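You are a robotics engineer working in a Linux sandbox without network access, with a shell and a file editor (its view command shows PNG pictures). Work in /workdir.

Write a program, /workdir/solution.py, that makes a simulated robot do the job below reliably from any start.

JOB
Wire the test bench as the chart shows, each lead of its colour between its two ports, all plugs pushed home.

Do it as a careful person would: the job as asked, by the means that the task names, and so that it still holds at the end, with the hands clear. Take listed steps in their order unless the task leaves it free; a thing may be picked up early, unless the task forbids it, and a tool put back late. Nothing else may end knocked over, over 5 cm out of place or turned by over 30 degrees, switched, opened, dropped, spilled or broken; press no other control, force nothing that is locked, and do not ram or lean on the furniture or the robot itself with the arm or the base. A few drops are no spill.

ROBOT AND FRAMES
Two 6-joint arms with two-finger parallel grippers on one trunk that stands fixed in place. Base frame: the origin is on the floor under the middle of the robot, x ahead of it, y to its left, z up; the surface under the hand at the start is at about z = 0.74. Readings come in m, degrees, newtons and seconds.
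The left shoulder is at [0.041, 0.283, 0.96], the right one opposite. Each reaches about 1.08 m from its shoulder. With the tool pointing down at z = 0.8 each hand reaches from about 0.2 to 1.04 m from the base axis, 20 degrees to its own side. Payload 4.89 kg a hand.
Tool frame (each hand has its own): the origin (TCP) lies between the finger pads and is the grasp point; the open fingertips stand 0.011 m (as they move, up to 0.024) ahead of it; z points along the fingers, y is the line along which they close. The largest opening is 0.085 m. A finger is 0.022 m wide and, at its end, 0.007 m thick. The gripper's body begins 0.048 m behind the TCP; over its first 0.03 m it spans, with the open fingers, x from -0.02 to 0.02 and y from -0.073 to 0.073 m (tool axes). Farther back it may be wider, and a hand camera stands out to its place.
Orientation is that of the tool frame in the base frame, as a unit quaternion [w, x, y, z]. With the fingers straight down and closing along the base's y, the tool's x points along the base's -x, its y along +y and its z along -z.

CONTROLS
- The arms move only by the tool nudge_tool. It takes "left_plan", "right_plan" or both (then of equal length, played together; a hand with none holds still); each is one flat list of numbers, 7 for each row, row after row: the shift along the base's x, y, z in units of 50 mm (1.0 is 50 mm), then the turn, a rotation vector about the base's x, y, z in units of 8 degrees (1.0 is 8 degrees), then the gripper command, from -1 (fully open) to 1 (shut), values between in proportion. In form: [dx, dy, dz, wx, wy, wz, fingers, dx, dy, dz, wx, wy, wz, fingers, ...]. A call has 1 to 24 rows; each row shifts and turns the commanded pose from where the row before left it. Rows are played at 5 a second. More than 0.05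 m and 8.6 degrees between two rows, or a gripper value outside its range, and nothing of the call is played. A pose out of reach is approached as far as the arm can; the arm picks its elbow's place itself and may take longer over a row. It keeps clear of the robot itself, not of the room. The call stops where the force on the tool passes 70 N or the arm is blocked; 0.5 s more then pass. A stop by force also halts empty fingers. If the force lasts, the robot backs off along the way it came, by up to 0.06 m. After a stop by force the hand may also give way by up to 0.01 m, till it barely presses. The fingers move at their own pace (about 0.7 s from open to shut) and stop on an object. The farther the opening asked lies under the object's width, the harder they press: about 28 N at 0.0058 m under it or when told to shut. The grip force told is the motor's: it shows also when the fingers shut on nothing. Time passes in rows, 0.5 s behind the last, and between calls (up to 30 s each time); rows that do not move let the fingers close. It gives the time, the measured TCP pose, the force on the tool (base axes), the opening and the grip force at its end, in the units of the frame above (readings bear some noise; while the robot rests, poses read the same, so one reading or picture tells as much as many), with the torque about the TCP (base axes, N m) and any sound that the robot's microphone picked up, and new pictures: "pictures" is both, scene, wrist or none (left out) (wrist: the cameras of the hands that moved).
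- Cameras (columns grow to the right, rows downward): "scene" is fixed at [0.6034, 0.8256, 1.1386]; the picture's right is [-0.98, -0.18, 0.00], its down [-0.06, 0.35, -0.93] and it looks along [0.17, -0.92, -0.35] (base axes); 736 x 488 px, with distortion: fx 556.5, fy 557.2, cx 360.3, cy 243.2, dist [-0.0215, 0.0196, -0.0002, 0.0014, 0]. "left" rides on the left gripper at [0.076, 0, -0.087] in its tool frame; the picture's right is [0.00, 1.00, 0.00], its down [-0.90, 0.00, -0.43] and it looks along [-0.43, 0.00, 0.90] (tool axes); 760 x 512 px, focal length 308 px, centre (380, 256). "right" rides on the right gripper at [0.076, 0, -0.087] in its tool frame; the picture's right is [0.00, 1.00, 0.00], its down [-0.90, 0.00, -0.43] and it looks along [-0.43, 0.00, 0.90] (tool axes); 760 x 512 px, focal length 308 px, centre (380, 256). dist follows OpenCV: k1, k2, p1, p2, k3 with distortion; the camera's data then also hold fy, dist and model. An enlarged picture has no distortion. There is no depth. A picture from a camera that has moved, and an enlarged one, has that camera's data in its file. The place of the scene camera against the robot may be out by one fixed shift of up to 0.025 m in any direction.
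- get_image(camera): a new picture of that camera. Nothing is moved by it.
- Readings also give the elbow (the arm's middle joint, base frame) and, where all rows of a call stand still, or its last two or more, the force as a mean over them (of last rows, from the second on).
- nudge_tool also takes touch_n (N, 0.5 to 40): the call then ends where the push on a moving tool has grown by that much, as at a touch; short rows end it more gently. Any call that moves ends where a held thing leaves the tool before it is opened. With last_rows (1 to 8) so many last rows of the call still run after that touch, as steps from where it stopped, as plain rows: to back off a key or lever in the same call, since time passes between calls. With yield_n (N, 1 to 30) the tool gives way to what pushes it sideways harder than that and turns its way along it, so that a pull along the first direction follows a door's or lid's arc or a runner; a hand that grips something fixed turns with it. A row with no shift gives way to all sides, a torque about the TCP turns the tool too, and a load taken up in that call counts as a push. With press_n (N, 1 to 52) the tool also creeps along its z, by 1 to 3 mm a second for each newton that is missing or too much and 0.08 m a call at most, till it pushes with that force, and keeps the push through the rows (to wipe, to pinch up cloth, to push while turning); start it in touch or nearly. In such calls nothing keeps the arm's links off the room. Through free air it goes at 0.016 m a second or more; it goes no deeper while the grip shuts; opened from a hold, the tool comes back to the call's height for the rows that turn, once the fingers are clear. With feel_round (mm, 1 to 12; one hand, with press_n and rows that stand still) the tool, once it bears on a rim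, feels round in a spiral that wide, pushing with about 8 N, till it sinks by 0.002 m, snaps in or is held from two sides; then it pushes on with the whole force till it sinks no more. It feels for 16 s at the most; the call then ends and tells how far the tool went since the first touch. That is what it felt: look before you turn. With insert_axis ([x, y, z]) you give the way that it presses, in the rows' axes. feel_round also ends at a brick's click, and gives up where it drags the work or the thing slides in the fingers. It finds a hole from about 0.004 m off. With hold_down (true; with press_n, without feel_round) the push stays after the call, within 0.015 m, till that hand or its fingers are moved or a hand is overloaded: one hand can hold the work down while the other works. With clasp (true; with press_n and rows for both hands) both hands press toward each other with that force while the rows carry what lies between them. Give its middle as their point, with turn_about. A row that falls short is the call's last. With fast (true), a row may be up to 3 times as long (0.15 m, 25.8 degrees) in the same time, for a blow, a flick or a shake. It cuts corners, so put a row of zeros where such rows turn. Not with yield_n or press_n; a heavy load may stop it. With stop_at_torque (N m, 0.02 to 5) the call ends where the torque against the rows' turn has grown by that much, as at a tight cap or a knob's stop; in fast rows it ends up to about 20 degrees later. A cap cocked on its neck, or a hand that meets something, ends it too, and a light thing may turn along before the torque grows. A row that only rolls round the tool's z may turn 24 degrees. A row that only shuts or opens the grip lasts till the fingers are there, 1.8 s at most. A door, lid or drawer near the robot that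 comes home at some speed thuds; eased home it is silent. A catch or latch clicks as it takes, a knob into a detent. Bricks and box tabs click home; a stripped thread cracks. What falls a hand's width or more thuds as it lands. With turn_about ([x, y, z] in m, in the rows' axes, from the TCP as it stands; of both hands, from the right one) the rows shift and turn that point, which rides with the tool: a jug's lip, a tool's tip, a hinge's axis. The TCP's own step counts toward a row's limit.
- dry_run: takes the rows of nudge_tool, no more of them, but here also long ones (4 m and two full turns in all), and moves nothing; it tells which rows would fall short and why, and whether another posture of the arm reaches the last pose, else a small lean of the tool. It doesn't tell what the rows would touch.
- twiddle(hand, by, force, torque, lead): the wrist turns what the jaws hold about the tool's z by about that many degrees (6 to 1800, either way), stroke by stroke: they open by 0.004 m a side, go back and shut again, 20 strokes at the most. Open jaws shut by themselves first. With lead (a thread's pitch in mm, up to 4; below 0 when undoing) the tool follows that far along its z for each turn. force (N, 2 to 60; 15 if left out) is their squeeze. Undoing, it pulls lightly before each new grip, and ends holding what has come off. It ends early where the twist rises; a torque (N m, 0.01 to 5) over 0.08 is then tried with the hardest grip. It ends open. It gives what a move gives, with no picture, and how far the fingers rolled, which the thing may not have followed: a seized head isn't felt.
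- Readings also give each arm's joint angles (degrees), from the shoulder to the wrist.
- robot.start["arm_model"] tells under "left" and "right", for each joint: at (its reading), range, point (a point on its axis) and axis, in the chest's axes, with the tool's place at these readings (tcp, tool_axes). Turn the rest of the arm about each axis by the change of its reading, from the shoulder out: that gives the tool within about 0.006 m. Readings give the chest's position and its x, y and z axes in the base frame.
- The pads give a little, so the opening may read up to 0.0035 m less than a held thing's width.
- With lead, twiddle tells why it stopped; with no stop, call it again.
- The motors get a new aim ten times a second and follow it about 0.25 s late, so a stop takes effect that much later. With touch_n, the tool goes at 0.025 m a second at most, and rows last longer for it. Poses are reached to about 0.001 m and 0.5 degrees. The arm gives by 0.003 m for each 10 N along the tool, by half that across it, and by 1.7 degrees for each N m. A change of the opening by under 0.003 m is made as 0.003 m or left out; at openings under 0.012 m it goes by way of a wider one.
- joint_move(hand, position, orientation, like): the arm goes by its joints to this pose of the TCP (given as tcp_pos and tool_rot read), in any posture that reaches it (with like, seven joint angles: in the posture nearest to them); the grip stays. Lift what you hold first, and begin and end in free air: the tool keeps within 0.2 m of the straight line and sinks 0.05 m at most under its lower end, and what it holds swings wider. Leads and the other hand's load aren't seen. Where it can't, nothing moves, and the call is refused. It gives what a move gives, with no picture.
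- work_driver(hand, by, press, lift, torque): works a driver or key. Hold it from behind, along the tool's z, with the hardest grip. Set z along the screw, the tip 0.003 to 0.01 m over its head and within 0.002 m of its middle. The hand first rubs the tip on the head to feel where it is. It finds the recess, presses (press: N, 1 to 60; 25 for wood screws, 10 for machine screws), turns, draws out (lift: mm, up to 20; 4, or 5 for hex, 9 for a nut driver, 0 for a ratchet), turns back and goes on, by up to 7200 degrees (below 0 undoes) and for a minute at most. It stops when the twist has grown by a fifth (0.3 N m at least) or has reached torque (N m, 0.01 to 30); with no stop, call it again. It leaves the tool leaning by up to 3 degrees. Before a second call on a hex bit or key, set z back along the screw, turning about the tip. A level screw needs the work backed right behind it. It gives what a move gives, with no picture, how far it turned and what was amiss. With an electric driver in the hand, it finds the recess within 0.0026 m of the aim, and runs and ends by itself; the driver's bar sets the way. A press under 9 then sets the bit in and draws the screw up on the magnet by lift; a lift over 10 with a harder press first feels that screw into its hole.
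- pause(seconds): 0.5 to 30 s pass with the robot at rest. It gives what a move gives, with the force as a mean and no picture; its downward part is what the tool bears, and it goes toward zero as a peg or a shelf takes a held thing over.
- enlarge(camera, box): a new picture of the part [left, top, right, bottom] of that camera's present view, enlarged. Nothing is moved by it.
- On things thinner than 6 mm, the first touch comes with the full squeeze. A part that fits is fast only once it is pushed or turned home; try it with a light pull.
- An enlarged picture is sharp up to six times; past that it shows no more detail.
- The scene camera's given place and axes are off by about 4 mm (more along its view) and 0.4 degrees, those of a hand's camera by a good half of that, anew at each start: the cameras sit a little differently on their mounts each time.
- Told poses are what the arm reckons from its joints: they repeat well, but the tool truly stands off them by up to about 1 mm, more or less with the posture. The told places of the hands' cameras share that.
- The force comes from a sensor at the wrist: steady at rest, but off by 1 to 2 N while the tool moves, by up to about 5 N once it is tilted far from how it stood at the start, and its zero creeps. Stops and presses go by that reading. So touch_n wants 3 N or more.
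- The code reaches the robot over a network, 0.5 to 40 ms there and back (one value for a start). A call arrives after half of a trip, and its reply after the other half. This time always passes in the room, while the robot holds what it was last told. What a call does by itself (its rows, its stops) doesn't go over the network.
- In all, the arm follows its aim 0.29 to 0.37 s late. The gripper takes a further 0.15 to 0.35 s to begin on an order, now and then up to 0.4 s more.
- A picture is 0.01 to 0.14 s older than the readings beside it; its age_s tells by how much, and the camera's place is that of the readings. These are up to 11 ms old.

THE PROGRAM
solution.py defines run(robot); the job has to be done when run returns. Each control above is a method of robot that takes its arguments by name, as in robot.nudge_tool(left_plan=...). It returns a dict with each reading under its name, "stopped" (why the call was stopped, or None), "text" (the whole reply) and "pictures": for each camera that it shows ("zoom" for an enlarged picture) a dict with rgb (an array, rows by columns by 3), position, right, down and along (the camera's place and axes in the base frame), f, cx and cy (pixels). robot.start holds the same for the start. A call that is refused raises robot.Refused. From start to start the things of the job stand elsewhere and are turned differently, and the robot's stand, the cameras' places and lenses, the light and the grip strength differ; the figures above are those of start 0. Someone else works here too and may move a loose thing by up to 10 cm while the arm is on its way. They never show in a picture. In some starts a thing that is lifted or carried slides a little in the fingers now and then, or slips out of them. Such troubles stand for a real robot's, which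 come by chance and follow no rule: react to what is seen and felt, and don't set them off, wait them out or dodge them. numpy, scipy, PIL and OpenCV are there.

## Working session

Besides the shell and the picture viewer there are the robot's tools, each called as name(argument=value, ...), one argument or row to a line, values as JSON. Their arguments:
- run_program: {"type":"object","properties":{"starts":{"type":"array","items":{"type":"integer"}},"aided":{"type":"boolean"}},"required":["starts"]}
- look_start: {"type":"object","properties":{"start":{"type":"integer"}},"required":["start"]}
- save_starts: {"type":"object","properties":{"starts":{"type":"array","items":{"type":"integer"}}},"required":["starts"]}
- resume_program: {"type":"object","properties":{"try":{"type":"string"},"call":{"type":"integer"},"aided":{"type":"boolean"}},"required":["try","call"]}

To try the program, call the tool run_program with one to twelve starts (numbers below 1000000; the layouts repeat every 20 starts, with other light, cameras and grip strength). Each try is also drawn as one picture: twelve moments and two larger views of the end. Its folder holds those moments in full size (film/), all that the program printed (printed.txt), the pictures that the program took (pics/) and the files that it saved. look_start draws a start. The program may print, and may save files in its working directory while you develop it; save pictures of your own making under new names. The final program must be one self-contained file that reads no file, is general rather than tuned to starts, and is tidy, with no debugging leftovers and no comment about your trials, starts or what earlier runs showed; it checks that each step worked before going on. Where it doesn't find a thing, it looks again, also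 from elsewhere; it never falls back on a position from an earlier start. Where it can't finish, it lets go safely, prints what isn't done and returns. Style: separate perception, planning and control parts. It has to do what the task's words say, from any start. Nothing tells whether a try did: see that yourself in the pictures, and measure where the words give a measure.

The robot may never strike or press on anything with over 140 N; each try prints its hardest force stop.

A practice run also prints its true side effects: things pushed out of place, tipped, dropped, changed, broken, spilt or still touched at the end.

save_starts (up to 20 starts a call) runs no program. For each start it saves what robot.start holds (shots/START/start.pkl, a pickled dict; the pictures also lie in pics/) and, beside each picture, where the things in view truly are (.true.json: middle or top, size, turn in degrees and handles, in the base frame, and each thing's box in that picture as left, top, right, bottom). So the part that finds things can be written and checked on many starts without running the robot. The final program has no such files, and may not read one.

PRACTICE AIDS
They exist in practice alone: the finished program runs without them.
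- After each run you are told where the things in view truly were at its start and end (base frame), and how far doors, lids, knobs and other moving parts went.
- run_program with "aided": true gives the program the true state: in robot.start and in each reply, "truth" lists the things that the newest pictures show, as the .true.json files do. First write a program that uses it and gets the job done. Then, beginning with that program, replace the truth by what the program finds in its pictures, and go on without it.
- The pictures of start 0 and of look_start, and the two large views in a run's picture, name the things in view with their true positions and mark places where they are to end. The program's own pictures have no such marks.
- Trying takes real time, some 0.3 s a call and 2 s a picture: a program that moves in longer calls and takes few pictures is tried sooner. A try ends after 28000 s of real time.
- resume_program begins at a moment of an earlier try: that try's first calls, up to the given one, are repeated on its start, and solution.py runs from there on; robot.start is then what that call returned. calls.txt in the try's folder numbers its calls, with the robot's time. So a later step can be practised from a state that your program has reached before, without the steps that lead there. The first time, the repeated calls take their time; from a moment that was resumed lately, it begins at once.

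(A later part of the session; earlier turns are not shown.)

```bash
cd /workdir; ls; wc -l src/* dev/*.py; cat src/00_parts.py src/10_views.py
```

```text
dev
pics
runs
shots
solution.py
src
start0
   276 src/00_parts.py
   192 src/10_views.py
   183 src/20_survey.py
   185 src/30_leads.py
    65 src/40_held.py
    68 src/50_reach.py
   325 src/55_plan.py
   252 src/60_arm.py
   319 src/70_job.py
     8 dev/build.py
    69 dev/explib.py
    10 dev/geo.py
    18 dev/held_test.py
    36 dev/lib.py
    13 dev/mont.py
    21 dev/ortho20.py
    23 dev/plan_test.py
     8 dev/sub.py
    17 dev/t1.py
    92 dev/tail.py
    19 dev/x_profile.py
    32 dev/x_survey.py
  2231 total
"""Wire the test bench: four charging leads and four test leads, sixteen plugs.

The program surveys the bench with the hand cameras, reads from the chart which phone
belongs to which hub port, and then wires one lead after the other.  A lead is lifted
clear of the rest by one plug and laid down again so that its other end lies free; each
plug is measured in the fingers, lined up with its port and pushed until it snaps home.

All places are in the bench frame: x toward the devices, y along them to the left, z up
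from the table top.  Lengths are in metres, angles in degrees.
"""
import itertools
import re
from dataclasses import dataclass, field, replace

import cv2
import numpy as np
from scipy import ndimage, optimize
from scipy.spatial.transform import Rotation


# ======================================================================================
# What is known of the parts and the robot
# ======================================================================================

@dataclass(frozen=True)
class PlugType:
    """A plug's body and metal tip.  Its frame: origin at the body's front, x along the tip."""
    name: str
    length: float
    width: float
    height: float
    tip_length: float
    tip_width: float
    tip_height: float


WIDE = PlugType("wide", 0.024, 0.016, 0.008, 0.009, 0.012, 0.0045)
NARROW = PlugType("narrow", 0.022, 0.012, 0.0065, 0.0065, 0.00825, 0.0025)
TEST = PlugType("test", 0.026, 0.010, 0.009, 0.014, 0.0035, 0.0035)
CABLE = PlugType("cable", 0.022, 0.0035, 0.0035, 0.0, 0.0, 0.0)     # a stretch that is taken like a plug

SLEEVE_LENGTH = 0.009       # the strain relief behind a plug's body
CABLE_LENGTH = 0.295        # from sleeve to sleeve
EDGE_RADIUS = 0.0015        # of a plug's body
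PORT_PLAY = 0.0006          # between a tip and its hole, and also the width of the hole's rim
SOCKET_RING = 0.0075        # radius of the coloured ring round a test socket
PORT_HEIGHT = 0.040
DEVICE_HEIGHT = 0.061
PHONE_HEIGHT = 0.047
ROW_ENDS = (0.048, 0.032)   # how far the devices reach beyond the first and the last port
TABLE_HEIGHT = 0.74
WORKING_DEPTH = 0.28        # roughly, from the table's front edge to the devices

# Colours as they show beside a table top of colour TABLE_RGB.
TABLE_RGB = np.array([125.0, 157.0, 183.0])
LEAD_RGB = {"white": (235, 232, 232), "red": (200, 55, 52), "black": (42, 40, 43),
            "yellow": (220, 178, 62), "blue": (45, 85, 175)}
PHONE_RGB = {"red": (200, 55, 52), "yellow": (220, 178, 55), "green": (55, 150, 75),
             "pink": (228, 150, 185)}
# Weights of the logarithms of red, green and blue in which a part stands out from the table.
CONTRASTS = {"white": (1, 0, -1), "red": (1, 0, -1), "yellow": (1, 0, -1), "metal": (1, 0, -1),
             "blue": (-1, 0, 0), "black": (0, 0, -1)}
TEST_COLOURS = ("red", "black", "yellow", "blue")

# The gripper, in the tool frame.
FULL_OPENING = 0.085
PAD_HALF_WIDTH = 0.011
PAD_THICKNESS = 0.0072
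PAD_CORNER = 0.0052
TIP_REACH = 0.0243          # of nearly shut fingertips, ahead of the TCP
OPEN_TIP_REACH = 0.011
PIVOT_SETBACK = 0.005       # of the middle of the pads' hold behind a plug's middle
CAMERA_PLACE = np.array([0.076, 0.0, -0.087])
CAMERA_AXES = np.array([[0.0, 1.0, 0.0], [-0.902, 0.0, -0.431], [-0.431, 0.0, 0.902]])
CAMERA_SIZE = (760, 512)
CAMERA_FOCAL = 308.5
CLEAR_ROWS = 296            # picture rows above the open fingers
ARM_GIVE = 0.0003           # metres for each newton
PARKING_PLACE = np.array([0.40, 0.33, 1.06])    # of the idle left hand, in the base frame


class Setback(Exception):
    """A step did not work; the hand is to let go and the job to go on from a fresh look."""


# ======================================================================================
# Geometry
# ======================================================================================

FORWARD, LEFT, UP = np.eye(3)


def unit(vectors):
    return vectors / np.linalg.norm(vectors, axis=-1, keepdims=True)


def wrap(angle):
    return (angle + 180.0) % 360.0 - 180.0


def heading(yaw):
    """The level unit vector(s) of that yaw."""
    radians = np.radians(yaw)
    return np.stack([np.cos(radians), np.sin(radians), np.zeros_like(radians)], axis=-1)


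def yaw_of(vector):
    return float(np.degrees(np.arctan2(vector[1], vector[0])))


def turned(yaw, pitch=0.0, roll=0.0):
    """Axes (columns) turned by yaw, rolled about the new x, then pitched nose down."""
    return Rotation.from_euler("ZXY", [yaw, roll, pitch], degrees=True).as_matrix()


@dataclass(frozen=True)
class Pose:
    """A place of the TCP.  The fingers lean by `tilt` toward `yaw`, with the camera behind."""
    position: np.ndarray
    yaw: float = 0.0
    tilt: float = 0.0
    roll: float = 0.0

    @property
    def axes(self):
        return turned(self.yaw, 180.0 - self.tilt, self.roll)

    def shifted(self, shift):
        return replace(self, position=self.position + shift)

    def at_height(self, z):
        return replace(self, position=np.array([*self.position[:2], z]))

    def toward(self, other, share):
        def mix(a, b):
            return a + (b - a) * share
        return Pose(mix(self.position, other.position), mix(self.yaw, other.yaw),
                    mix(self.tilt, other.tilt), mix(self.roll, other.roll))


def placing(tool_point, place, yaw=0.0, tilt=0.0, roll=0.0):
    """The pose that brings a point of the tool to that place."""
    pose = Pose(np.asarray(place, float), yaw, tilt, roll)
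    return pose.shifted(-pose.axes @ tool_point)


class Frame:
    """The bench frame, as seen from the robot's base frame."""

    def __init__(self, yaw):
        self.yaw = yaw
        self.axes = turned(yaw)

    def vector(self, base_vector):
        return np.asarray(base_vector, float) @ self.axes

    def point(self, base_point):
        return self.vector(base_point) - TABLE_HEIGHT * UP

    def to_base(self, vector):
        return self.axes @ vector


@dataclass(eq=False)
class Port:
    """A socket on a device's face, and whether a plug is home in it."""
    kind: PlugType
    position: np.ndarray
    rgb: np.ndarray
    score: float
    name: str = ""
    filled: bool = False

    def ahead(self, distance):
        """The point that far in front of the port."""
        return self.position - distance * FORWARD

    @property
    def cable_end(self):
        """Where the cable leaves a plug that is home here."""
        return self.ahead(self.kind.length + SLEEVE_LENGTH)


@dataclass(eq=False)
class Link:
    """One line of the chart.

    While only one end is home, `landing` is where the other plug was laid, and `strangers`
    are the plugs of other leads that lay about before.
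    """
    colour: str
    ports: tuple
    landing: np.ndarray = None
    strangers: list = field(default_factory=list)

    @property
    def open_ports(self):
        return [port for port in self.ports if not port.filled]

    def other(self, port):
        return self.ports[port is self.ports[0]]

    def __str__(self):
        return f"{self.colour} lead from {self.ports[0].name} to {self.ports[1].name}"


@dataclass
class Bench:
    """The table's front edge and ends, and the row of devices.  A wall adjoins the right end."""
    front: float
    right: float
    left: float
    face: float
    ports: list = field(default_factory=list)

    @property
    def middle(self):
        return (self.left + self.right) / 2

    def edge_distance(self, points):
        """How far these points lie inside the table's open edges."""
        return np.minimum(points[..., 0] - self.front, self.left - points[..., 1])

    def in_row(self, points, margin=0.0):
        """Whether these points lie on or over the row of devices, or within that margin of it."""
        ends = [port.position[1] for port in self.ports]
        return ((points[..., 0] > self.face - margin) & (points[..., 1] < max(ends) + ROW_ENDS[0] + margin)
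                & (points[..., 1] > min(ends) - ROW_ENDS[1] - margin))


@dataclass(eq=False)
class Plug:
    """A plug that lies on the table; `position` is the middle of its body."""
    colour: str
    kind: PlugType
    position: np.ndarray
    yaw: float
    score: float

    def point(self, along):
        """The point of its axis that far ahead of the body's front."""
        return self.position + heading(self.yaw) * (self.kind.length / 2 + along)

    @property
    def cable_end(self):
        return self.point(-self.kind.length - SLEEVE_LENGTH)

    def matches(self, other, distance, angle):
        return ((self.colour, self.kind) == (other.colour, other.kind) and abs(wrap(self.yaw - other.yaw)) < angle
                and np.linalg.norm(self.position - other.position) < distance)


@dataclass
class Hold:
    """A plug in the fingers: its front in the tool frame, and the tool's tilt that makes it level."""
    colour: str
    kind: PlugType
    front: np.ndarray
    tilt: float

    def pose_at(self, port, standoff, roll=0.0):
        """The pose that lines the plug up with a port, with its tip that far in front of it."""
        return placing(self.tip, port.ahead(standoff), 0.0, self.tilt, roll)

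    @property
    def axis(self):
        return turned(0.0, self.tilt - 180.0) @ FORWARD

    @property
    def tip(self):
        return self.front + self.kind.tip_length * self.axis

    @property
    def protrusion(self):
        """How far the plug's body stands out ahead of the fingertips."""
        return (self.front - (-PAD_HALF_WIDTH, 0.0, TIP_REACH)) @ self.axis

# ======================================================================================
# Perception: pictures
# ======================================================================================

def sample(image, pixels, outside=0.0):
    """The image's values at these (column, row) places."""
    pixels = np.asarray(pixels, np.float32)
    count = pixels.size // 2
    sheet = np.zeros((-(-count // 1024) * 1024, 2), np.float32)
    sheet[:count] = pixels.reshape(-1, 2)
    values = cv2.remap(image, sheet.reshape(-1, 1024, 2), None, cv2.INTER_LINEAR,
                       borderValue=(outside,) * 4)
    return values.reshape(len(sheet), -1)[:count].reshape(pixels.shape[:-1] + image.shape[2:])


def smooth(image, sigma):
    return cv2.GaussianBlur(np.asarray(image, np.float32), (0, 0), sigma)


def chroma(rgb):
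    """Colour without brightness: the logarithms of green and blue over red."""
    logs = np.log(np.asarray(rgb, np.float32) + 4.0)
    return logs[..., 1:] - logs[..., :1]


class View:
    """A hand camera's picture with its place in the bench frame."""

    def __init__(self, picture, frame, clear_rows=None):
        self.rgb = np.asarray(picture["rgb"], np.float32)
        self.eye = frame.point(picture["position"])
        self.axes = frame.vector([picture["right"], picture["down"], picture["along"]])
        self.focal = picture["f"]
        self.centre = np.array([picture["cx"], picture["cy"]]) - 0.5
        self.clear_rows = clear_rows or len(self.rgb)

    def corrected(self, shift, turn):
        """The view with its camera shifted, and turned by that rotation vector."""
        self.eye = self.eye + shift
        self.axes = Rotation.from_rotvec(turn, degrees=True).apply(self.axes)
        return self

    def project(self, points):
        local = (points - self.eye) @ self.axes.T
        return self.centre + self.focal * local[..., :2] / np.maximum(local[..., 2:], 1e-3)

    def shows(self, points):
        pixels = self.project(points)
        return ((pixels >= 1) & (pixels <= (self.rgb.shape[1] - 2, self.clear_rows - 2))).all(-1)

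    def colours(self, points):
        return sample(self.rgb, self.project(points))

    def rays(self, pixels):
        return (pixels - self.centre) / self.focal @ self.axes[:2] + self.axes[2]

    def beside(self, point, shift):
        """The point as far away as this one that shows so many pixels beside it."""
        return self.eye + np.linalg.norm(point - self.eye) * unit(self.rays(self.project(point) + shift))

    def on_table(self, pixels):
        """Where the rays of these pixels meet the table top's plane."""
        rays = self.rays(pixels)
        return self.eye - rays * self.eye[2] / np.minimum(rays[..., 2:], -1e-3)


class Grid:
    """A level raster: rows run along x, columns along y."""

    def __init__(self, low, high, step, z=0.0):
        self.low, self.step, self.z = np.asarray(low[:2], float), step, z
        self.x, self.y = (np.arange(a, b, step) for a, b in zip(low[:2], high[:2]))
        self.points = np.stack(np.broadcast_arrays(self.x[:, None], self.y, z), axis=-1)

    def read(self, layer, points, outside=0.0):
        return sample(layer, (points[..., 1::-1] - self.low[::-1]) / self.step, outside)

    def picture(self, views):
        """The views laid on the raster, and where they cover it."""
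        rgb = np.zeros(self.points.shape, np.float32)
        seen = np.zeros(rgb.shape[:2], bool)
        for view in views:
            fresh = view.shows(self.points) & ~seen
            if fresh.any():
                rgb[fresh] = view.colours(self.points[fresh])
                seen |= fresh
        return rgb, seen


def table_colour(rgb):
    """The colour of the light blue table top among these pixels, or None if it is not there."""
    pixels = rgb.reshape(-1, 3)[::5]
    tint = chroma(pixels)
    bluish = (tint[:, 0] > 0.06) & (tint[:, 1] > 0.1) & (pixels.sum(1) > 150)
    if bluish.sum() < 200:
        return None
    pixels, blueness = pixels[bluish], tint[bluish].sum(1)
    return np.median(pixels[blueness > np.percentile(blueness, 75) - 0.15], axis=0)


def unlike_table(rgb, table):
    """How far each pixel is from bare table, lit or shaded (shade is a little bluer); 1 is the limit."""
    tint = np.abs(chroma(rgb) - chroma(table) - (0.01, 0.05)) / (0.09, 0.17)
    return np.maximum(tint.max(-1), 0.3 * table.sum() / (rgb.sum(-1) + 1.0))


def table_mask(view):
    """The table top in the clear part of a view, with the leads on it closed over."""
    rgb = smooth(view.rgb, 1.5)[:view.clear_rows]
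    table = table_colour(rgb)
    if table is None:
        return np.zeros(rgb.shape[:2], bool)
    mask = ndimage.binary_opening(unlike_table(rgb, table) < 1.0, iterations=2)
    mask = cv2.morphologyEx(mask.astype(np.uint8), cv2.MORPH_CLOSE, np.ones((21, 21), np.uint8))
    labels, count = ndimage.label(mask)
    sizes = np.bincount(labels.ravel(), minlength=2)[1:]
    return labels == 1 + sizes.argmax()


def fit_outline(view, image, outline, placed, start, spread, reaches):
    """Move a model's outline onto the edges at which `image` falls off outward.

    `outline(values)` gives short pieces of the outline as pairs of the model's points, which
    run clockwise round it in the picture, and `placed(values, points)` puts such points in
    the bench frame.  `spread` is how well `start` is known, and `reaches` how many pixels
    the rounds search.  Returns the values and the share of the outline that lies on an edge.
    """
    image, start, spread = smooth(image, 1.0), np.array(start, float), np.array(spread, float)
    values = start.copy()
    for reach in reaches:
        pieces = outline(values)
        ends = view.project(placed(values, pieces))
        pixels, outward = ends.mean(1), unit(ends[:, 1] - ends[:, 0])[:, ::-1] * (1, -1)
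        steps = np.arange(-reach - 1, reach + 1.25, 0.5)
        profiles = sample(image, pixels[:, None] + steps[:, None] * outward[:, None], np.nan)
        fall, steps = np.nan_to_num(profiles[:, :-4] - profiles[:, 4:]).clip(0), steps[2:-2]
        peak = steps[(fall * np.exp(-(steps / reach) ** 2)).argmax(1)]
        near = fall ** 3 * (np.abs(steps - peak[:, None]) <= 1.5)
        offsets = (near * steps).sum(1) / (near.sum(1) + 1e-9)
        strength = np.minimum(fall.max(1) / (np.percentile(fall.max(1), 60) + 1e-9), 1.0)
        moved = [view.project(placed(values + 0.01 * change, pieces)).mean(1) for change in np.diag(spread)]
        slopes = ((moved - pixels) * outward).sum(-1).T / 0.01
        step = np.zeros(len(values))
        for _ in range(8):
            misses = offsets - slopes @ step
            weights = 0.1 * strength / (1 + (misses / (0.3 * reach)) ** 2) ** 2
            step = np.linalg.solve((slopes.T * weights) @ slopes + np.eye(len(values)),
                                   slopes.T @ (weights * offsets) + (start - values) / spread)
        values = values + step * spread
    return values, float(np.mean((np.abs(misses) < 1.5) & (strength > 0.3)))


def pieces_of(first, last, count):
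    """A line cut into so many pieces, each a pair of points."""
    points = np.linspace(np.array(first, float), np.array(last, float), count + 1)
    return np.stack([points[:-1], points[1:]], axis=1)


def best_outline_match(view, image, pieces, placed, trials):
    """Of these trial values, those that put the outline on the steepest edges."""
    ends = view.project(np.array([placed(values, pieces) for values in trials]))
    pixels, outward = ends.mean(2), 4.0 * unit(ends[:, :, 1] - ends[:, :, 0])[..., ::-1] * (1, -1)
    image = smooth(image, 3.0)
    fall = sample(image, pixels - outward, np.nan) - sample(image, pixels + outward, np.nan)
    return trials[np.nan_to_num(fall).clip(-40, 40).mean(1).argmax()]


def measure_mount(view, tcp, tool_axes, gap):
    """How the camera sits off its told place, from the outline of the open fingers.

    Returns its shift in tool axes and its roll about the tool's z, and the share of the
    outline that was found.
    """
    tip, half, inner = OPEN_TIP_REACH, PAD_HALF_WIDTH, -gap / 2
    corner_x, corner_z = half - 0.17 * PAD_CORNER, tip - 0.45 * PAD_CORNER
    finger = np.concatenate([
        pieces_of((corner_x, inner - 0.005, corner_z), (corner_x, inner - 0.001, corner_z), 20),
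        pieces_of((0.4 * half, inner, tip), (-0.4 * half, inner, tip), 20),
        pieces_of((-half, inner, tip - 0.007), (-half, inner, tip - 0.034), 20)])
    pieces = np.concatenate([finger, finger[:, ::-1] * (1, -1, 1)])

    def placed(error, points):
        from_eye = points - CAMERA_PLACE - error[:3]
        from_eye = from_eye - np.radians(error[3]) * np.cross(UP, from_eye)
        return tcp + (CAMERA_PLACE + from_eye) @ tool_axes.T

    darkness = -view.rgb[..., 2]
    span = np.arange(-0.009, 0.0091, 0.001)
    trials = np.array(list(itertools.product(span, span, span, [0.0])))
    start = best_outline_match(view, darkness, pieces[::3], placed, trials)
    return fit_outline(view, darkness, lambda _: pieces, placed, start, [0.004] * 3 + [0.3], (10, 6, 4, 3, 3))
```

```bash
cd /workdir; cat src/60_arm.py
```

```text
# ======================================================================================
# Control: the arms
# ======================================================================================

def straight_steps(way, stride):
    count = int(np.linalg.norm(way) / stride) + 1
    return [(way / count, np.zeros(3))] * count


class Arm:
    """One arm with its gripper and camera."""

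    def __init__(self, robot, side, frame):
        self.robot, self.side, self.reply = robot, side, robot.start
        self.opening = FULL_OPENING
        self.mount_error = np.zeros(4)
        self.felt_heights, self.sounds = [], []
        self.set_frame(frame)

    def set_frame(self, frame):
        self.frame, self.kinematics = frame, Kinematics(self.robot.start, self.side, frame)

    def reading(self, name):
        return self.reply[f"{self.side}_{name}"]

    @property
    def level(self):
        """The height at which this arm's readings put the table top."""
        return float(np.median(self.felt_heights)) if self.felt_heights else 0.0

    @property
    def position(self):
        return self.frame.point(self.reading("tcp_pos")) - self.level * UP

    @property
    def axes(self):
        w, *xyz = self.reading("tool_rot")
        return self.frame.axes.T @ Rotation.from_quat([*xyz, w]).as_matrix()

    @property
    def pose(self):
        yaw, roll, pitch = Rotation.from_matrix(self.axes).as_euler("ZXY", degrees=True)
        return self.kinematics.unwound(Pose(self.position, yaw, wrap(180.0 - pitch), roll))

    @property
    def force(self):
        return self.frame.vector(self.reading("contact_force"))

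    @property
    def gap(self):
        return self.reading("finger_gap")

    @property
    def holds(self):
        return self.opening == 0.0 and self.gap > 0.0015

    def heard(self, sound):
        """How often that sound came since it was last asked for."""
        count = self.sounds.count(sound)
        self.sounds = [other for other in self.sounds if other != sound]
        return count

    def play(self, steps, rest=0, **options):
        """Play (shift, turn) steps and then so many rows at rest.  Tells whether all ran."""
        grip = float(1.0 - 2.0 * self.opening / FULL_OPENING)
        rows = [[*self.frame.to_base(shift) / 0.05, *self.frame.to_base(turn) / 8.0, grip]
                for shift, turn in steps + [(np.zeros(3), np.zeros(3))] * rest]
        for first in range(0, len(rows), 24):
            plan = [float(value) for row in rows[first:first + 24] for value in row]
            self.reply = self.robot.nudge_tool(**{f"{self.side}_plan": plan}, **options)
            for sounds in re.findall("heard: (.*)", self.reply["text"]):
                self.sounds += re.findall("[a-z]+", sounds)
            if "left the tool" in (self.reply["stopped"] or ""):
                raise Setback("the lead slipped out of the fingers")
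            if self.reply["stopped"]:
                return False
        return True

    def steps(self, poses, stride):
        """The steps that lead from the present pose through these."""
        steps, last = [], self.pose
        for goal in map(self.kinematics.unwound, poses):
            angle = abs(goal.yaw - last.yaw) + np.hypot(goal.tilt - last.tilt, goal.roll - last.roll)
            count = int(np.ceil(max(np.linalg.norm(goal.position - last.position) / stride, angle / 7.5)))
            stations = [last.toward(goal, share) for share in np.linspace(0.0, 1.0, count + 1)]
            steps += [(b.position - a.position,
                       Rotation.from_matrix(b.axes @ a.axes.T).as_rotvec(degrees=True))
                      for a, b in zip(stations, stations[1:])]
            last = goal
        return steps

    def move(self, *poses, stride=0.045, rest=1):
        if not self.play(self.steps(poses, stride), rest):
            raise Setback(f"the {self.side} arm was stopped: {self.reply['stopped']}")

    def shift(self, way, stride=0.02):
        """Move by that vector without any turn."""
        if not self.play(straight_steps(way, stride), rest=1):
            raise Setback(f"the {self.side} arm was stopped: {self.reply['stopped']}")

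    def feel(self, way, force, stride=0.002):
        """Move along that vector until the push has grown by that force.  Tells whether it did."""
        return not self.play(straight_steps(way, stride), touch_n=force)

    def set_opening(self, opening):
        self.opening = opening
        self.play([], rest=2)

    def view_of(self, reply, clear_rows=None):
        picture, = reply["pictures"].values()
        return View(picture, self.frame, clear_rows).corrected(self.axes @ self.mount_error[:3] - self.level * UP,
                                                               self.axes[:, 2] * self.mount_error[3])

    def look(self):
        return self.view_of(self.robot.get_image(camera=self.side), CLEAR_ROWS)

    def zoom(self, middle, factor):
        """An enlarged view round that pixel."""
        half = np.array(CAMERA_SIZE) / (2 * factor)
        middle = np.clip(middle, half, CAMERA_SIZE - half)
        box = [int(round(value)) for value in (*middle - half, *middle + half)]
        return self.view_of(self.robot.enlarge(camera=self.side, box=box))

    def zoom_at(self, point, factor):
        local = CAMERA_AXES @ ((point - self.position) @ self.axes - CAMERA_PLACE)
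        return self.zoom(np.array(CAMERA_SIZE) / 2 + CAMERA_FOCAL * local[:2] / local[2], factor)



class Rig:
    """Both arms at the bench.  One works while the other is parked."""

    def __init__(self, robot):
        self.arms = [Arm(robot, side, Frame(0.0)) for side in ("left", "right")]
        self.arm = None
        pictures = [robot.start["pictures"][arm.side] for arm in self.arms]
        self.frame = Frame(self.find_table(robot, pictures))
        for arm in self.arms:
            arm.set_frame(self.frame)
        self.bench, _ = measure_bench([View(picture, self.frame, CLEAR_ROWS) for picture in pictures])
        self.planner = Planner(self.bench, self.arms)

    def find_table(self, robot, pictures):
        """The yaw of the table's front edge.  Any further pictures that it takes are added to these."""
        for _ in range(3):
            yaw = find_front_edge([View(picture, Frame(0.0), CLEAR_ROWS) for picture in pictures])
            if yaw is not None:
                return yaw
            for arm in self.arms:
                arm.move(replace(arm.pose, tilt=arm.pose.tilt + 10.0).shifted(0.04 * (UP - FORWARD)))
                pictures += robot.get_image(camera=arm.side)["pictures"].values()
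        raise Setback("the table's front edge was not found")

    def go(self, goal):
        self.arm.move(*self.planner.route(self.arm, self.arm.pose, goal))

    def park(self, arm):
        place = PARKING_PLACE * (1.0, 1.0 if arm.side == "left" else -1.0, 1.0)
        arm.move(*self.planner.route(arm, arm.pose, Pose(self.frame.point(place), -self.frame.yaw)))

    def use(self, arm):
        """Go on with this arm; the other one gets out of its way."""
        if arm is not self.arm:
            self.park(next(other for other in self.arms if other is not arm))
            self.arm = arm
            if not arm.mount_error.any():
                self.calibrate()
        return arm

    def calibrate(self):
        """Measure how the camera sits, with the open fingers against the bare table."""
        arm, bench = self.arm, self.bench
        own = np.clip(arm.position[1], bench.right + 0.3, bench.left - 0.15)
        fits = []
        for shift in (0.0, 0.06, -0.06):
            self.go(placing(CAMERA_PLACE, [bench.front - 0.02, own + shift, 0.21]))
            fits.append(measure_mount(arm.zoom((380, 345), 2.5), arm.position, arm.axes, arm.gap))
            if fits[-1][1] > 0.75:
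                break
        arm.mount_error = max(fits, key=lambda fit: fit[1])[0]

    def look_from(self, eye, tilt, slack):
        arm, pose = self.planner.viewpoint(np.array(eye), tilt, slack, self.arm)
        self.use(arm).opening = FULL_OPENING
        self.go(pose)
        return arm

    def overlook(self, y):
        y = np.clip(y, self.bench.right + 0.2, self.bench.left - 0.1)
        return self.look_from([self.bench.front + 0.02, y, 0.40], 6.0, 0.18)

    def face_ports(self, y, height):
        return self.look_from([self.bench.face - 0.21, y, height], 18.0, 0.24)

    def scan(self, y):
        arm, bench = self.overlook(y), self.bench
        views = [arm.zoom((column, 160), 1.9) for column in (200, 560)]
        y = views[0].eye[1]
        return Scan(views, bench, (bench.front, max(y - 0.45, bench.right)),
                    (bench.face + 0.04, min(y + 0.45, bench.left)), 0.0006)

    def survey_table(self):
        views = []
        for _ in range(3):
            views += [self.overlook(y).look() for y in (self.bench.left - 0.28, self.bench.right + 0.28)]
            self.bench, whole = measure_bench(views)
            self.planner.bench = self.bench
            if whole:
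                return
        raise Setback("the ends of the table and the row of devices were not found")

    def survey_ports(self):
        bench, sightings = self.bench, []
        for height, margin in ((0.24, 0.13), (0.20, 0.06), (0.28, 0.10)):
            for y in np.linspace(bench.left - margin, bench.right + margin, 7):
                view = self.face_ports(y, height).zoom_at(np.array([bench.face, y, PORT_HEIGHT]), 3.8)
                sightings += find_ports(view, bench)
            bench.ports = settle_ports(sightings)
            if [sum(port.kind is kind for port in bench.ports) for kind in (WIDE, NARROW, TEST)] == [4, 4, 8]:
                bench.face = float(np.median([port.position[0] for port in bench.ports]))
                return
        raise Setback("not all sixteen ports were found")

    def survey_chart(self):
        """The phones' colours in the order of the hub's ports."""
        bench = self.bench
        for shift, height in ((0.1, 0.33), (-0.1, 0.30), (0.3, 0.33), (0.0, 0.38), (-0.25, 0.33)):
            arm = self.look_from([bench.front + 0.05, bench.middle + shift, height], 47.0, 0.2)
            for column in (380, 190, 570):
                colours = read_chart(arm.zoom((column, 190), 2.0))
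                if colours:
                    return colours
        raise Setback("the chart could not be read")

    def survey(self):
        """The chart's lines, with their ports' places on the bench."""
        self.survey_table()
        self.survey_ports()
        return chart_links(self.bench.ports, self.survey_chart())

    def empty_among(self, ports):
        """Those of these ports whose holes show from two places."""
        for height, aside in ((0.24, 0.0), (0.19, 0.03)):
            empty, arm = [], None
            for port in ports:
                y = port.position[1]
                if arm is None or abs(arm.position[1] - y) > 0.11:
                    arm = self.face_ports(y + aside - 0.07, height)
                if locate_port(arm.zoom_at(port.position, 6.0), port, 0.004)[1] > 0.6:
                    empty.append(port)
            ports = empty
        return ports
```

```bash
cd /workdir; cat src/70_job.py
```

```text
# ======================================================================================
# Control: handling plugs and leads
# ======================================================================================

TOUCH_FORCE = 4.0
PUSH_FORCE = 21.0
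CLOSE_STANDOFF = 0.005      # of a plug's tip from its port when the push begins


class Handler:
    """Carries out the planner's plans with the rig's working arm."""

    def __init__(self, rig):
        self.rig = rig

    @property
    def arm(self):
        return self.rig.arm

    # ---- taking and leaving

    def look_closely(self, plug):
        """The plug as it lies now, from a close view."""
        self.rig.go(close_look_pose(plug))
        scan = Scan([self.arm.zoom_at(plug.position, 2.8)], self.rig.bench,
                    plug.position - 0.05, plug.position + 0.05, 0.0003)
        seen = scan.stretch_at(plug) if plug.kind is CABLE else next(
            (seen for seen in scan.plugs if seen.matches(plug, 0.012, 25.0)), None)
        if seen is None:
            raise Setback("the lead no longer lies where it was seen")
        if scan.crowding(seen) > MOST_CROWDING:
            raise Setback("something lies in the fingers' way")
        return seen

    def touch_down(self, pose):
        """Lower the fingertips until they touch.  Tells whether that was on the bare table."""
        arm = self.arm
        arm.move(pose.shifted(0.03 * UP), pose.shifted(0.013 * UP), stride=0.025)
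        if not arm.feel(pose.position - 0.007 * UP - arm.position, TOUCH_FORCE):
            raise Setback("the table was not felt")
        height = arm.position[2] - pose.position[2]
        if height > (0.0015 if arm.felt_heights else 0.0022):
            return False
        arm.felt_heights.append(height + arm.level)
        arm.shift(0.0008 * UP)
        return True

    def grips(self, kind):
        """Whether the fingers are shut on the sides of such a part."""
        widths = (kind.width, kind.height) if kind is TEST else (kind.width,)
        return self.arm.holds and any(abs(self.arm.gap - width) < (0.002 if kind is CABLE else 0.0009)
                                      for width in widths)

    def grasp(self, plug):
        arm = self.arm
        self.rig.planner.tried.append(plug.position)
        arm.opening = plug.kind.width + GRASP_PLAY
        plug = self.look_closely(plug)
        if not self.touch_down(grasp_pose(plug)):
            raise Setback("the fingers came down on something")
        arm.set_opening(0.0)
        if not self.grips(plug.kind):
            self.let_go()
            raise Setback("the fingers did not get a proper hold")
        return hold_of(plug, arm.pose)

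    def let_go(self):
        """Open the fingers if they are shut, and draw them back."""
        arm = self.arm
        if arm.opening == 0.0:
            arm.set_opening(arm.gap + GRASP_PLAY)
        if arm.position[2] < TRAVEL_HEIGHT:
            arm.shift(-0.06 * arm.axes[:, 2], stride=0.025)

    def put_down(self, pose):
        """Lower what the fingers hold to the table at that pose, and leave it there."""
        self.arm.move(pose.shifted(0.018 * UP), stride=0.02)
        self.arm.feel(-0.016 * UP, TOUCH_FORCE, stride=0.003)
        self.let_go()

    def make_safe(self):
        """After a setback: lay down whatever is in the fingers, and clear the table."""
        arm, bench = self.arm, self.rig.bench
        if not arm.holds:
            return self.let_go()
        place = np.clip(arm.position, (bench.front + 0.08, bench.right + 0.15, 0.05),
                        (bench.face - 0.11, bench.left - 0.08, HANG_HEIGHT))
        arm.move(replace(arm.pose, position=place), stride=0.02)
        return self.put_down(fingertip_pose(place, arm.pose.yaw, arm.pose.tilt))

    # ---- plugging in

    def inspect(self, hold, port, roll):
        """How the plug sits in the fingers, seen in front of its port against the table."""
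        arm = self.arm
        for standoff, aside in ((0.0, 0.0), (0.015, 0.015), (0.015, -0.015)):
            if standoff:
                arm.move(hold.pose_at(port, FAR_STANDOFF + standoff, roll).shifted(aside * LEFT), stride=0.02)
            if not self.grips(hold.kind):
                raise Setback("the plug has turned in the fingers or left them")
            seen, share = measure_hold(arm.zoom((380, 305), 5.0), arm.position, arm.axes, hold, arm.gap)
            if share > 0.5:
                break
        else:
            raise Setback("the plug does not show clearly in the fingers")
        if not 4.0 < seen.tilt < 36.0 or seen.protrusion < -0.002:
            raise Setback("the plug sits badly in the fingers")
        return seen

    def tip_offset(self, hold, port):
        """Where the held plug's tip is, counted from the port."""
        return self.arm.position + self.arm.axes @ hold.tip - port.position

    def aim(self, hold, port, roll):
        """Line the tip up with the port, just in front of it.  Returns where the port was seen from."""
        arm = self.arm
        for reach, standoff in ((0.006, NEAR_STANDOFF), (0.003, 0.009)):
            view = arm.zoom_at(port.position, 5.0)
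            position, clearness = locate_port(view, port, reach)
            if clearness > 0.5:
                port.position = position
            if standoff == NEAR_STANDOFF:
                arm.move(hold.pose_at(port, standoff + 0.02, roll), hold.pose_at(port, standoff, roll), stride=0.02)
            else:
                arm.shift(-standoff * FORWARD - self.tip_offset(hold, port))
        arm.shift(-CLOSE_STANDOFF * FORWARD - self.tip_offset(hold, port))
        return view.eye

    def push(self, distance):
        """Push toward the devices, by that distance at most.  Tells whether a plug snapped home."""
        arm = self.arm
        arm.heard("snap")
        arm.feel((distance + ARM_GIVE * PUSH_FORCE + 0.004) * FORWARD, PUSH_FORCE, stride=0.0013)
        if arm.force[0] < -5.0:
            arm.shift(ARM_GIVE * arm.force[0] * FORWARD)
        return bool(arm.heard("snap"))

    def push_again(self, kind):
        """Take a plug that is most of the way in a little farther back, and push it."""
        arm = self.arm
        arm.set_opening(arm.gap + 0.005)
        arm.shift(-0.003 * FORWARD)
        arm.set_opening(0.0)
        return self.grips(kind) and self.push(0.004)

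    def insert(self, hold, port, roll):
        arm, depth = self.arm, port.kind.tip_length
        for _ in range(5):
            hold = self.inspect(hold, port, roll)
            eye = self.aim(hold, port, roll)
            if self.push(CLOSE_STANDOFF + depth):
                return
            reached = self.tip_offset(hold, port)[0]
            if reached > depth / 2:
                if self.push_again(port.kind):
                    return
                hold = replace(hold, front=hold.front + 0.003 * hold.axis)
            else:
                # The tip has felt the face, so the port lies where its line of sight meets that.
                height = along_ray(eye, port.position, 0, port.position[0] + reached)[2]
                port.position = along_ray(eye, port.position, 2, np.clip(height, PORT_HEIGHT - 0.003,
                                                                         PORT_HEIGHT + 0.003))
            arm.shift(-(reached + NEAR_STANDOFF) * FORWARD, stride=0.005)
            arm.heard("pop")
            arm.move(hold.pose_at(port, FAR_STANDOFF, roll), stride=0.02)
        raise Setback(f"the plug did not go into {port.name}")

    def plug_in(self, plan):
        arm, port = self.rig.use(plan.arm), plan.port
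        hold = self.grasp(plan.plug)
        arm.move(*plan.carry, stride=0.035)
        try:
            self.insert(hold, port, plan.roll)
        finally:
            port.position[2] = PORT_HEIGHT
        port.filled = True
        self.let_go()

    def press(self, port):
        """Take the plug in a port and push it.  Tells whether one is there, and whether it was loose."""
        arm, roll = self.rig.planner.servers(port)[0]
        pose = usual_hold(port.kind).pose_at(port, 0.001 - port.kind.tip_length, roll)
        self.rig.use(arm).opening = port.kind.width + GRASP_PLAY
        self.rig.go(pose.shifted(-0.03 * pose.axes[:, 2]))
        arm.move(pose, stride=0.01)
        arm.set_opening(0.0)
        there = self.grips(port.kind)
        loose = there and self.push(port.kind.tip_length / 2)
        self.let_go()
        return there, loose

    # ---- getting at a plug

    def shift(self, plan):
        arm = self.rig.use(plan.arm)
        self.grasp(plan.grip)
        arm.move(*plan.carry[:-1], stride=0.02)
        self.put_down(plan.carry[-1])

    def rake(self, plan):
        arm = self.rig.use(plan.arm)
        self.rig.planner.tried += [plan.plug.position, plan.start.position]
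        arm.opening = RAKE_OPENING
        self.rig.go(plan.start.at_height(TRAVEL_HEIGHT))
        arm.move(plan.start.shifted(0.05 * UP), stride=0.025)
        if not self.touch_down(plan.start):
            arm.shift(-0.0006 * UP)
        arm.shift(plan.end.position - plan.start.position, stride=0.008)
        arm.shift(0.005 * FORWARD + 0.002 * UP)
        self.let_go()


# ======================================================================================
# Control: the job
# ======================================================================================

MOST_STEPS = 50             # for each group of four leads
VIEW_SHIFTS = (0.0, 0.12, -0.12, 0.0, 0.28, -0.28)


class Job:
    """Wires the bench: first the test leads, then the charging leads."""

    def __init__(self, robot):
        self.rig = Rig(robot)
        self.links = self.rig.survey()
        self.planner, self.handler = self.rig.planner, Handler(self.rig)
        self.misses = 0

    def scan(self, y):
        """The table round that place, seen from another side after each look that led to nothing."""
        return self.rig.scan(y + VIEW_SHIFTS[self.misses % len(VIEW_SHIFTS)])

    def carry_out(self, plan):
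        if plan is None:
            self.misses += 1
            raise Setback("no lead was found that can be taken")
        self.misses = 0
        {Plugging: self.handler.plug_in, Shifting: self.handler.shift, Raking: self.handler.rake}[type(plan)](plan)

    def start_lead(self, links, middle):
        planner, scan = self.planner, self.scan(middle)
        plugs = [plug for plug in scan.plugs if any(plug.colour == link.colour for link in links)]
        leads = [scan.both_ends(plug) for plug in plugs]
        stuck = [ends[0] for ends in leads if all(map(planner.is_wedged, ends)) and len(ends) == 2]
        free = [ends for ends in leads if planner.lies_free(scan, ends[0])]
        plan = (planner.raking(scan, stuck, most_tries=1) or planner.first_plug(scan, free, links)
                or planner.freeing_lead(scan, plugs, links)
                or planner.raking(scan, list(filter(planner.is_wedged, plugs))))
        if isinstance(plan, Plugging):
            own = next(ends for ends in free if ends[0] is plan.plug)
            plan.link.landing, plan.link.strangers = plan.landing, [plug for plug in plugs if plug not in own]
        self.carry_out(plan)

    def finish_lead(self, link):
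        planner, home = self.planner, link.other(*link.open_ports)
        scan = self.scan(np.mean([home.position, home.position if link.landing is None else link.landing], axis=0)[1])
        plug = scan.loose_end(link)
        plan = plug and planner.lies_free(scan, plug) and planner.second_plug(plug, link)
        if not plan and (plug or self.misses):
            plan = (planner.freeing_loose_end(scan, plug, link)
                    or plug and planner.is_wedged(plug) and planner.raking(scan, [plug]))
        if plan:
            link.landing = plan.landing if isinstance(plan, Shifting) else None
        self.carry_out(plan or None)

    def recheck(self, pops):
        """Look which plugs have come out; feel for more while that does not account for the pops heard."""
        filled = [port for port in self.rig.bench.ports if port.filled]
        for port in self.rig.empty_among(filled):
            port.filled, pops = False, pops - 1
        for port in filled:
            if port.filled and pops > 0:
                port.filled, loose = self.handler.press(port)
                pops -= loose or not port.filled

    def step(self, links):
        pops = sum(arm.heard("pop") for arm in self.rig.arms)
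        if pops:
            self.recheck(pops)
        started = [link for link in links if len(link.open_ports) == 1]
        fresh = [link for link in links if len(link.open_ports) == 2]
        if started:
            self.finish_lead(started[self.misses // 2 % len(started)])
        elif fresh:
            self.start_lead(fresh, np.mean([port.position[1] for link in links for port in link.ports]))

    def wire(self, links):
        for _ in range(MOST_STEPS):
            if self.misses > 2 * len(VIEW_SHIFTS) or not any(link.open_ports for link in links):
                break
            try:
                self.step(links)
            except Setback as setback:
                print(f"going on from a fresh look: {setback}")
                self.handler.make_safe()
        self.misses = 0

    def run(self):
        for _ in range(3):
            self.wire([link for link in self.links if link.colour != "white"])
            self.wire([link for link in self.links if link.colour == "white"])
            self.recheck(sum(arm.heard("pop") for arm in self.rig.arms))
            if not any(link.open_ports for link in self.links):
                break
        self.rig.park(self.rig.arm)
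        return [link for link in self.links if link.open_ports]


def run(robot):
    try:
        unwired = Job(robot).run()
    except Setback as setback:
        print(f"The bench is not wired: {setback}.")
        return
    for link in unwired:
        print(f"Not done: the {link}.")
    if not unwired:
        print("All eight leads are wired as the chart shows.")
```

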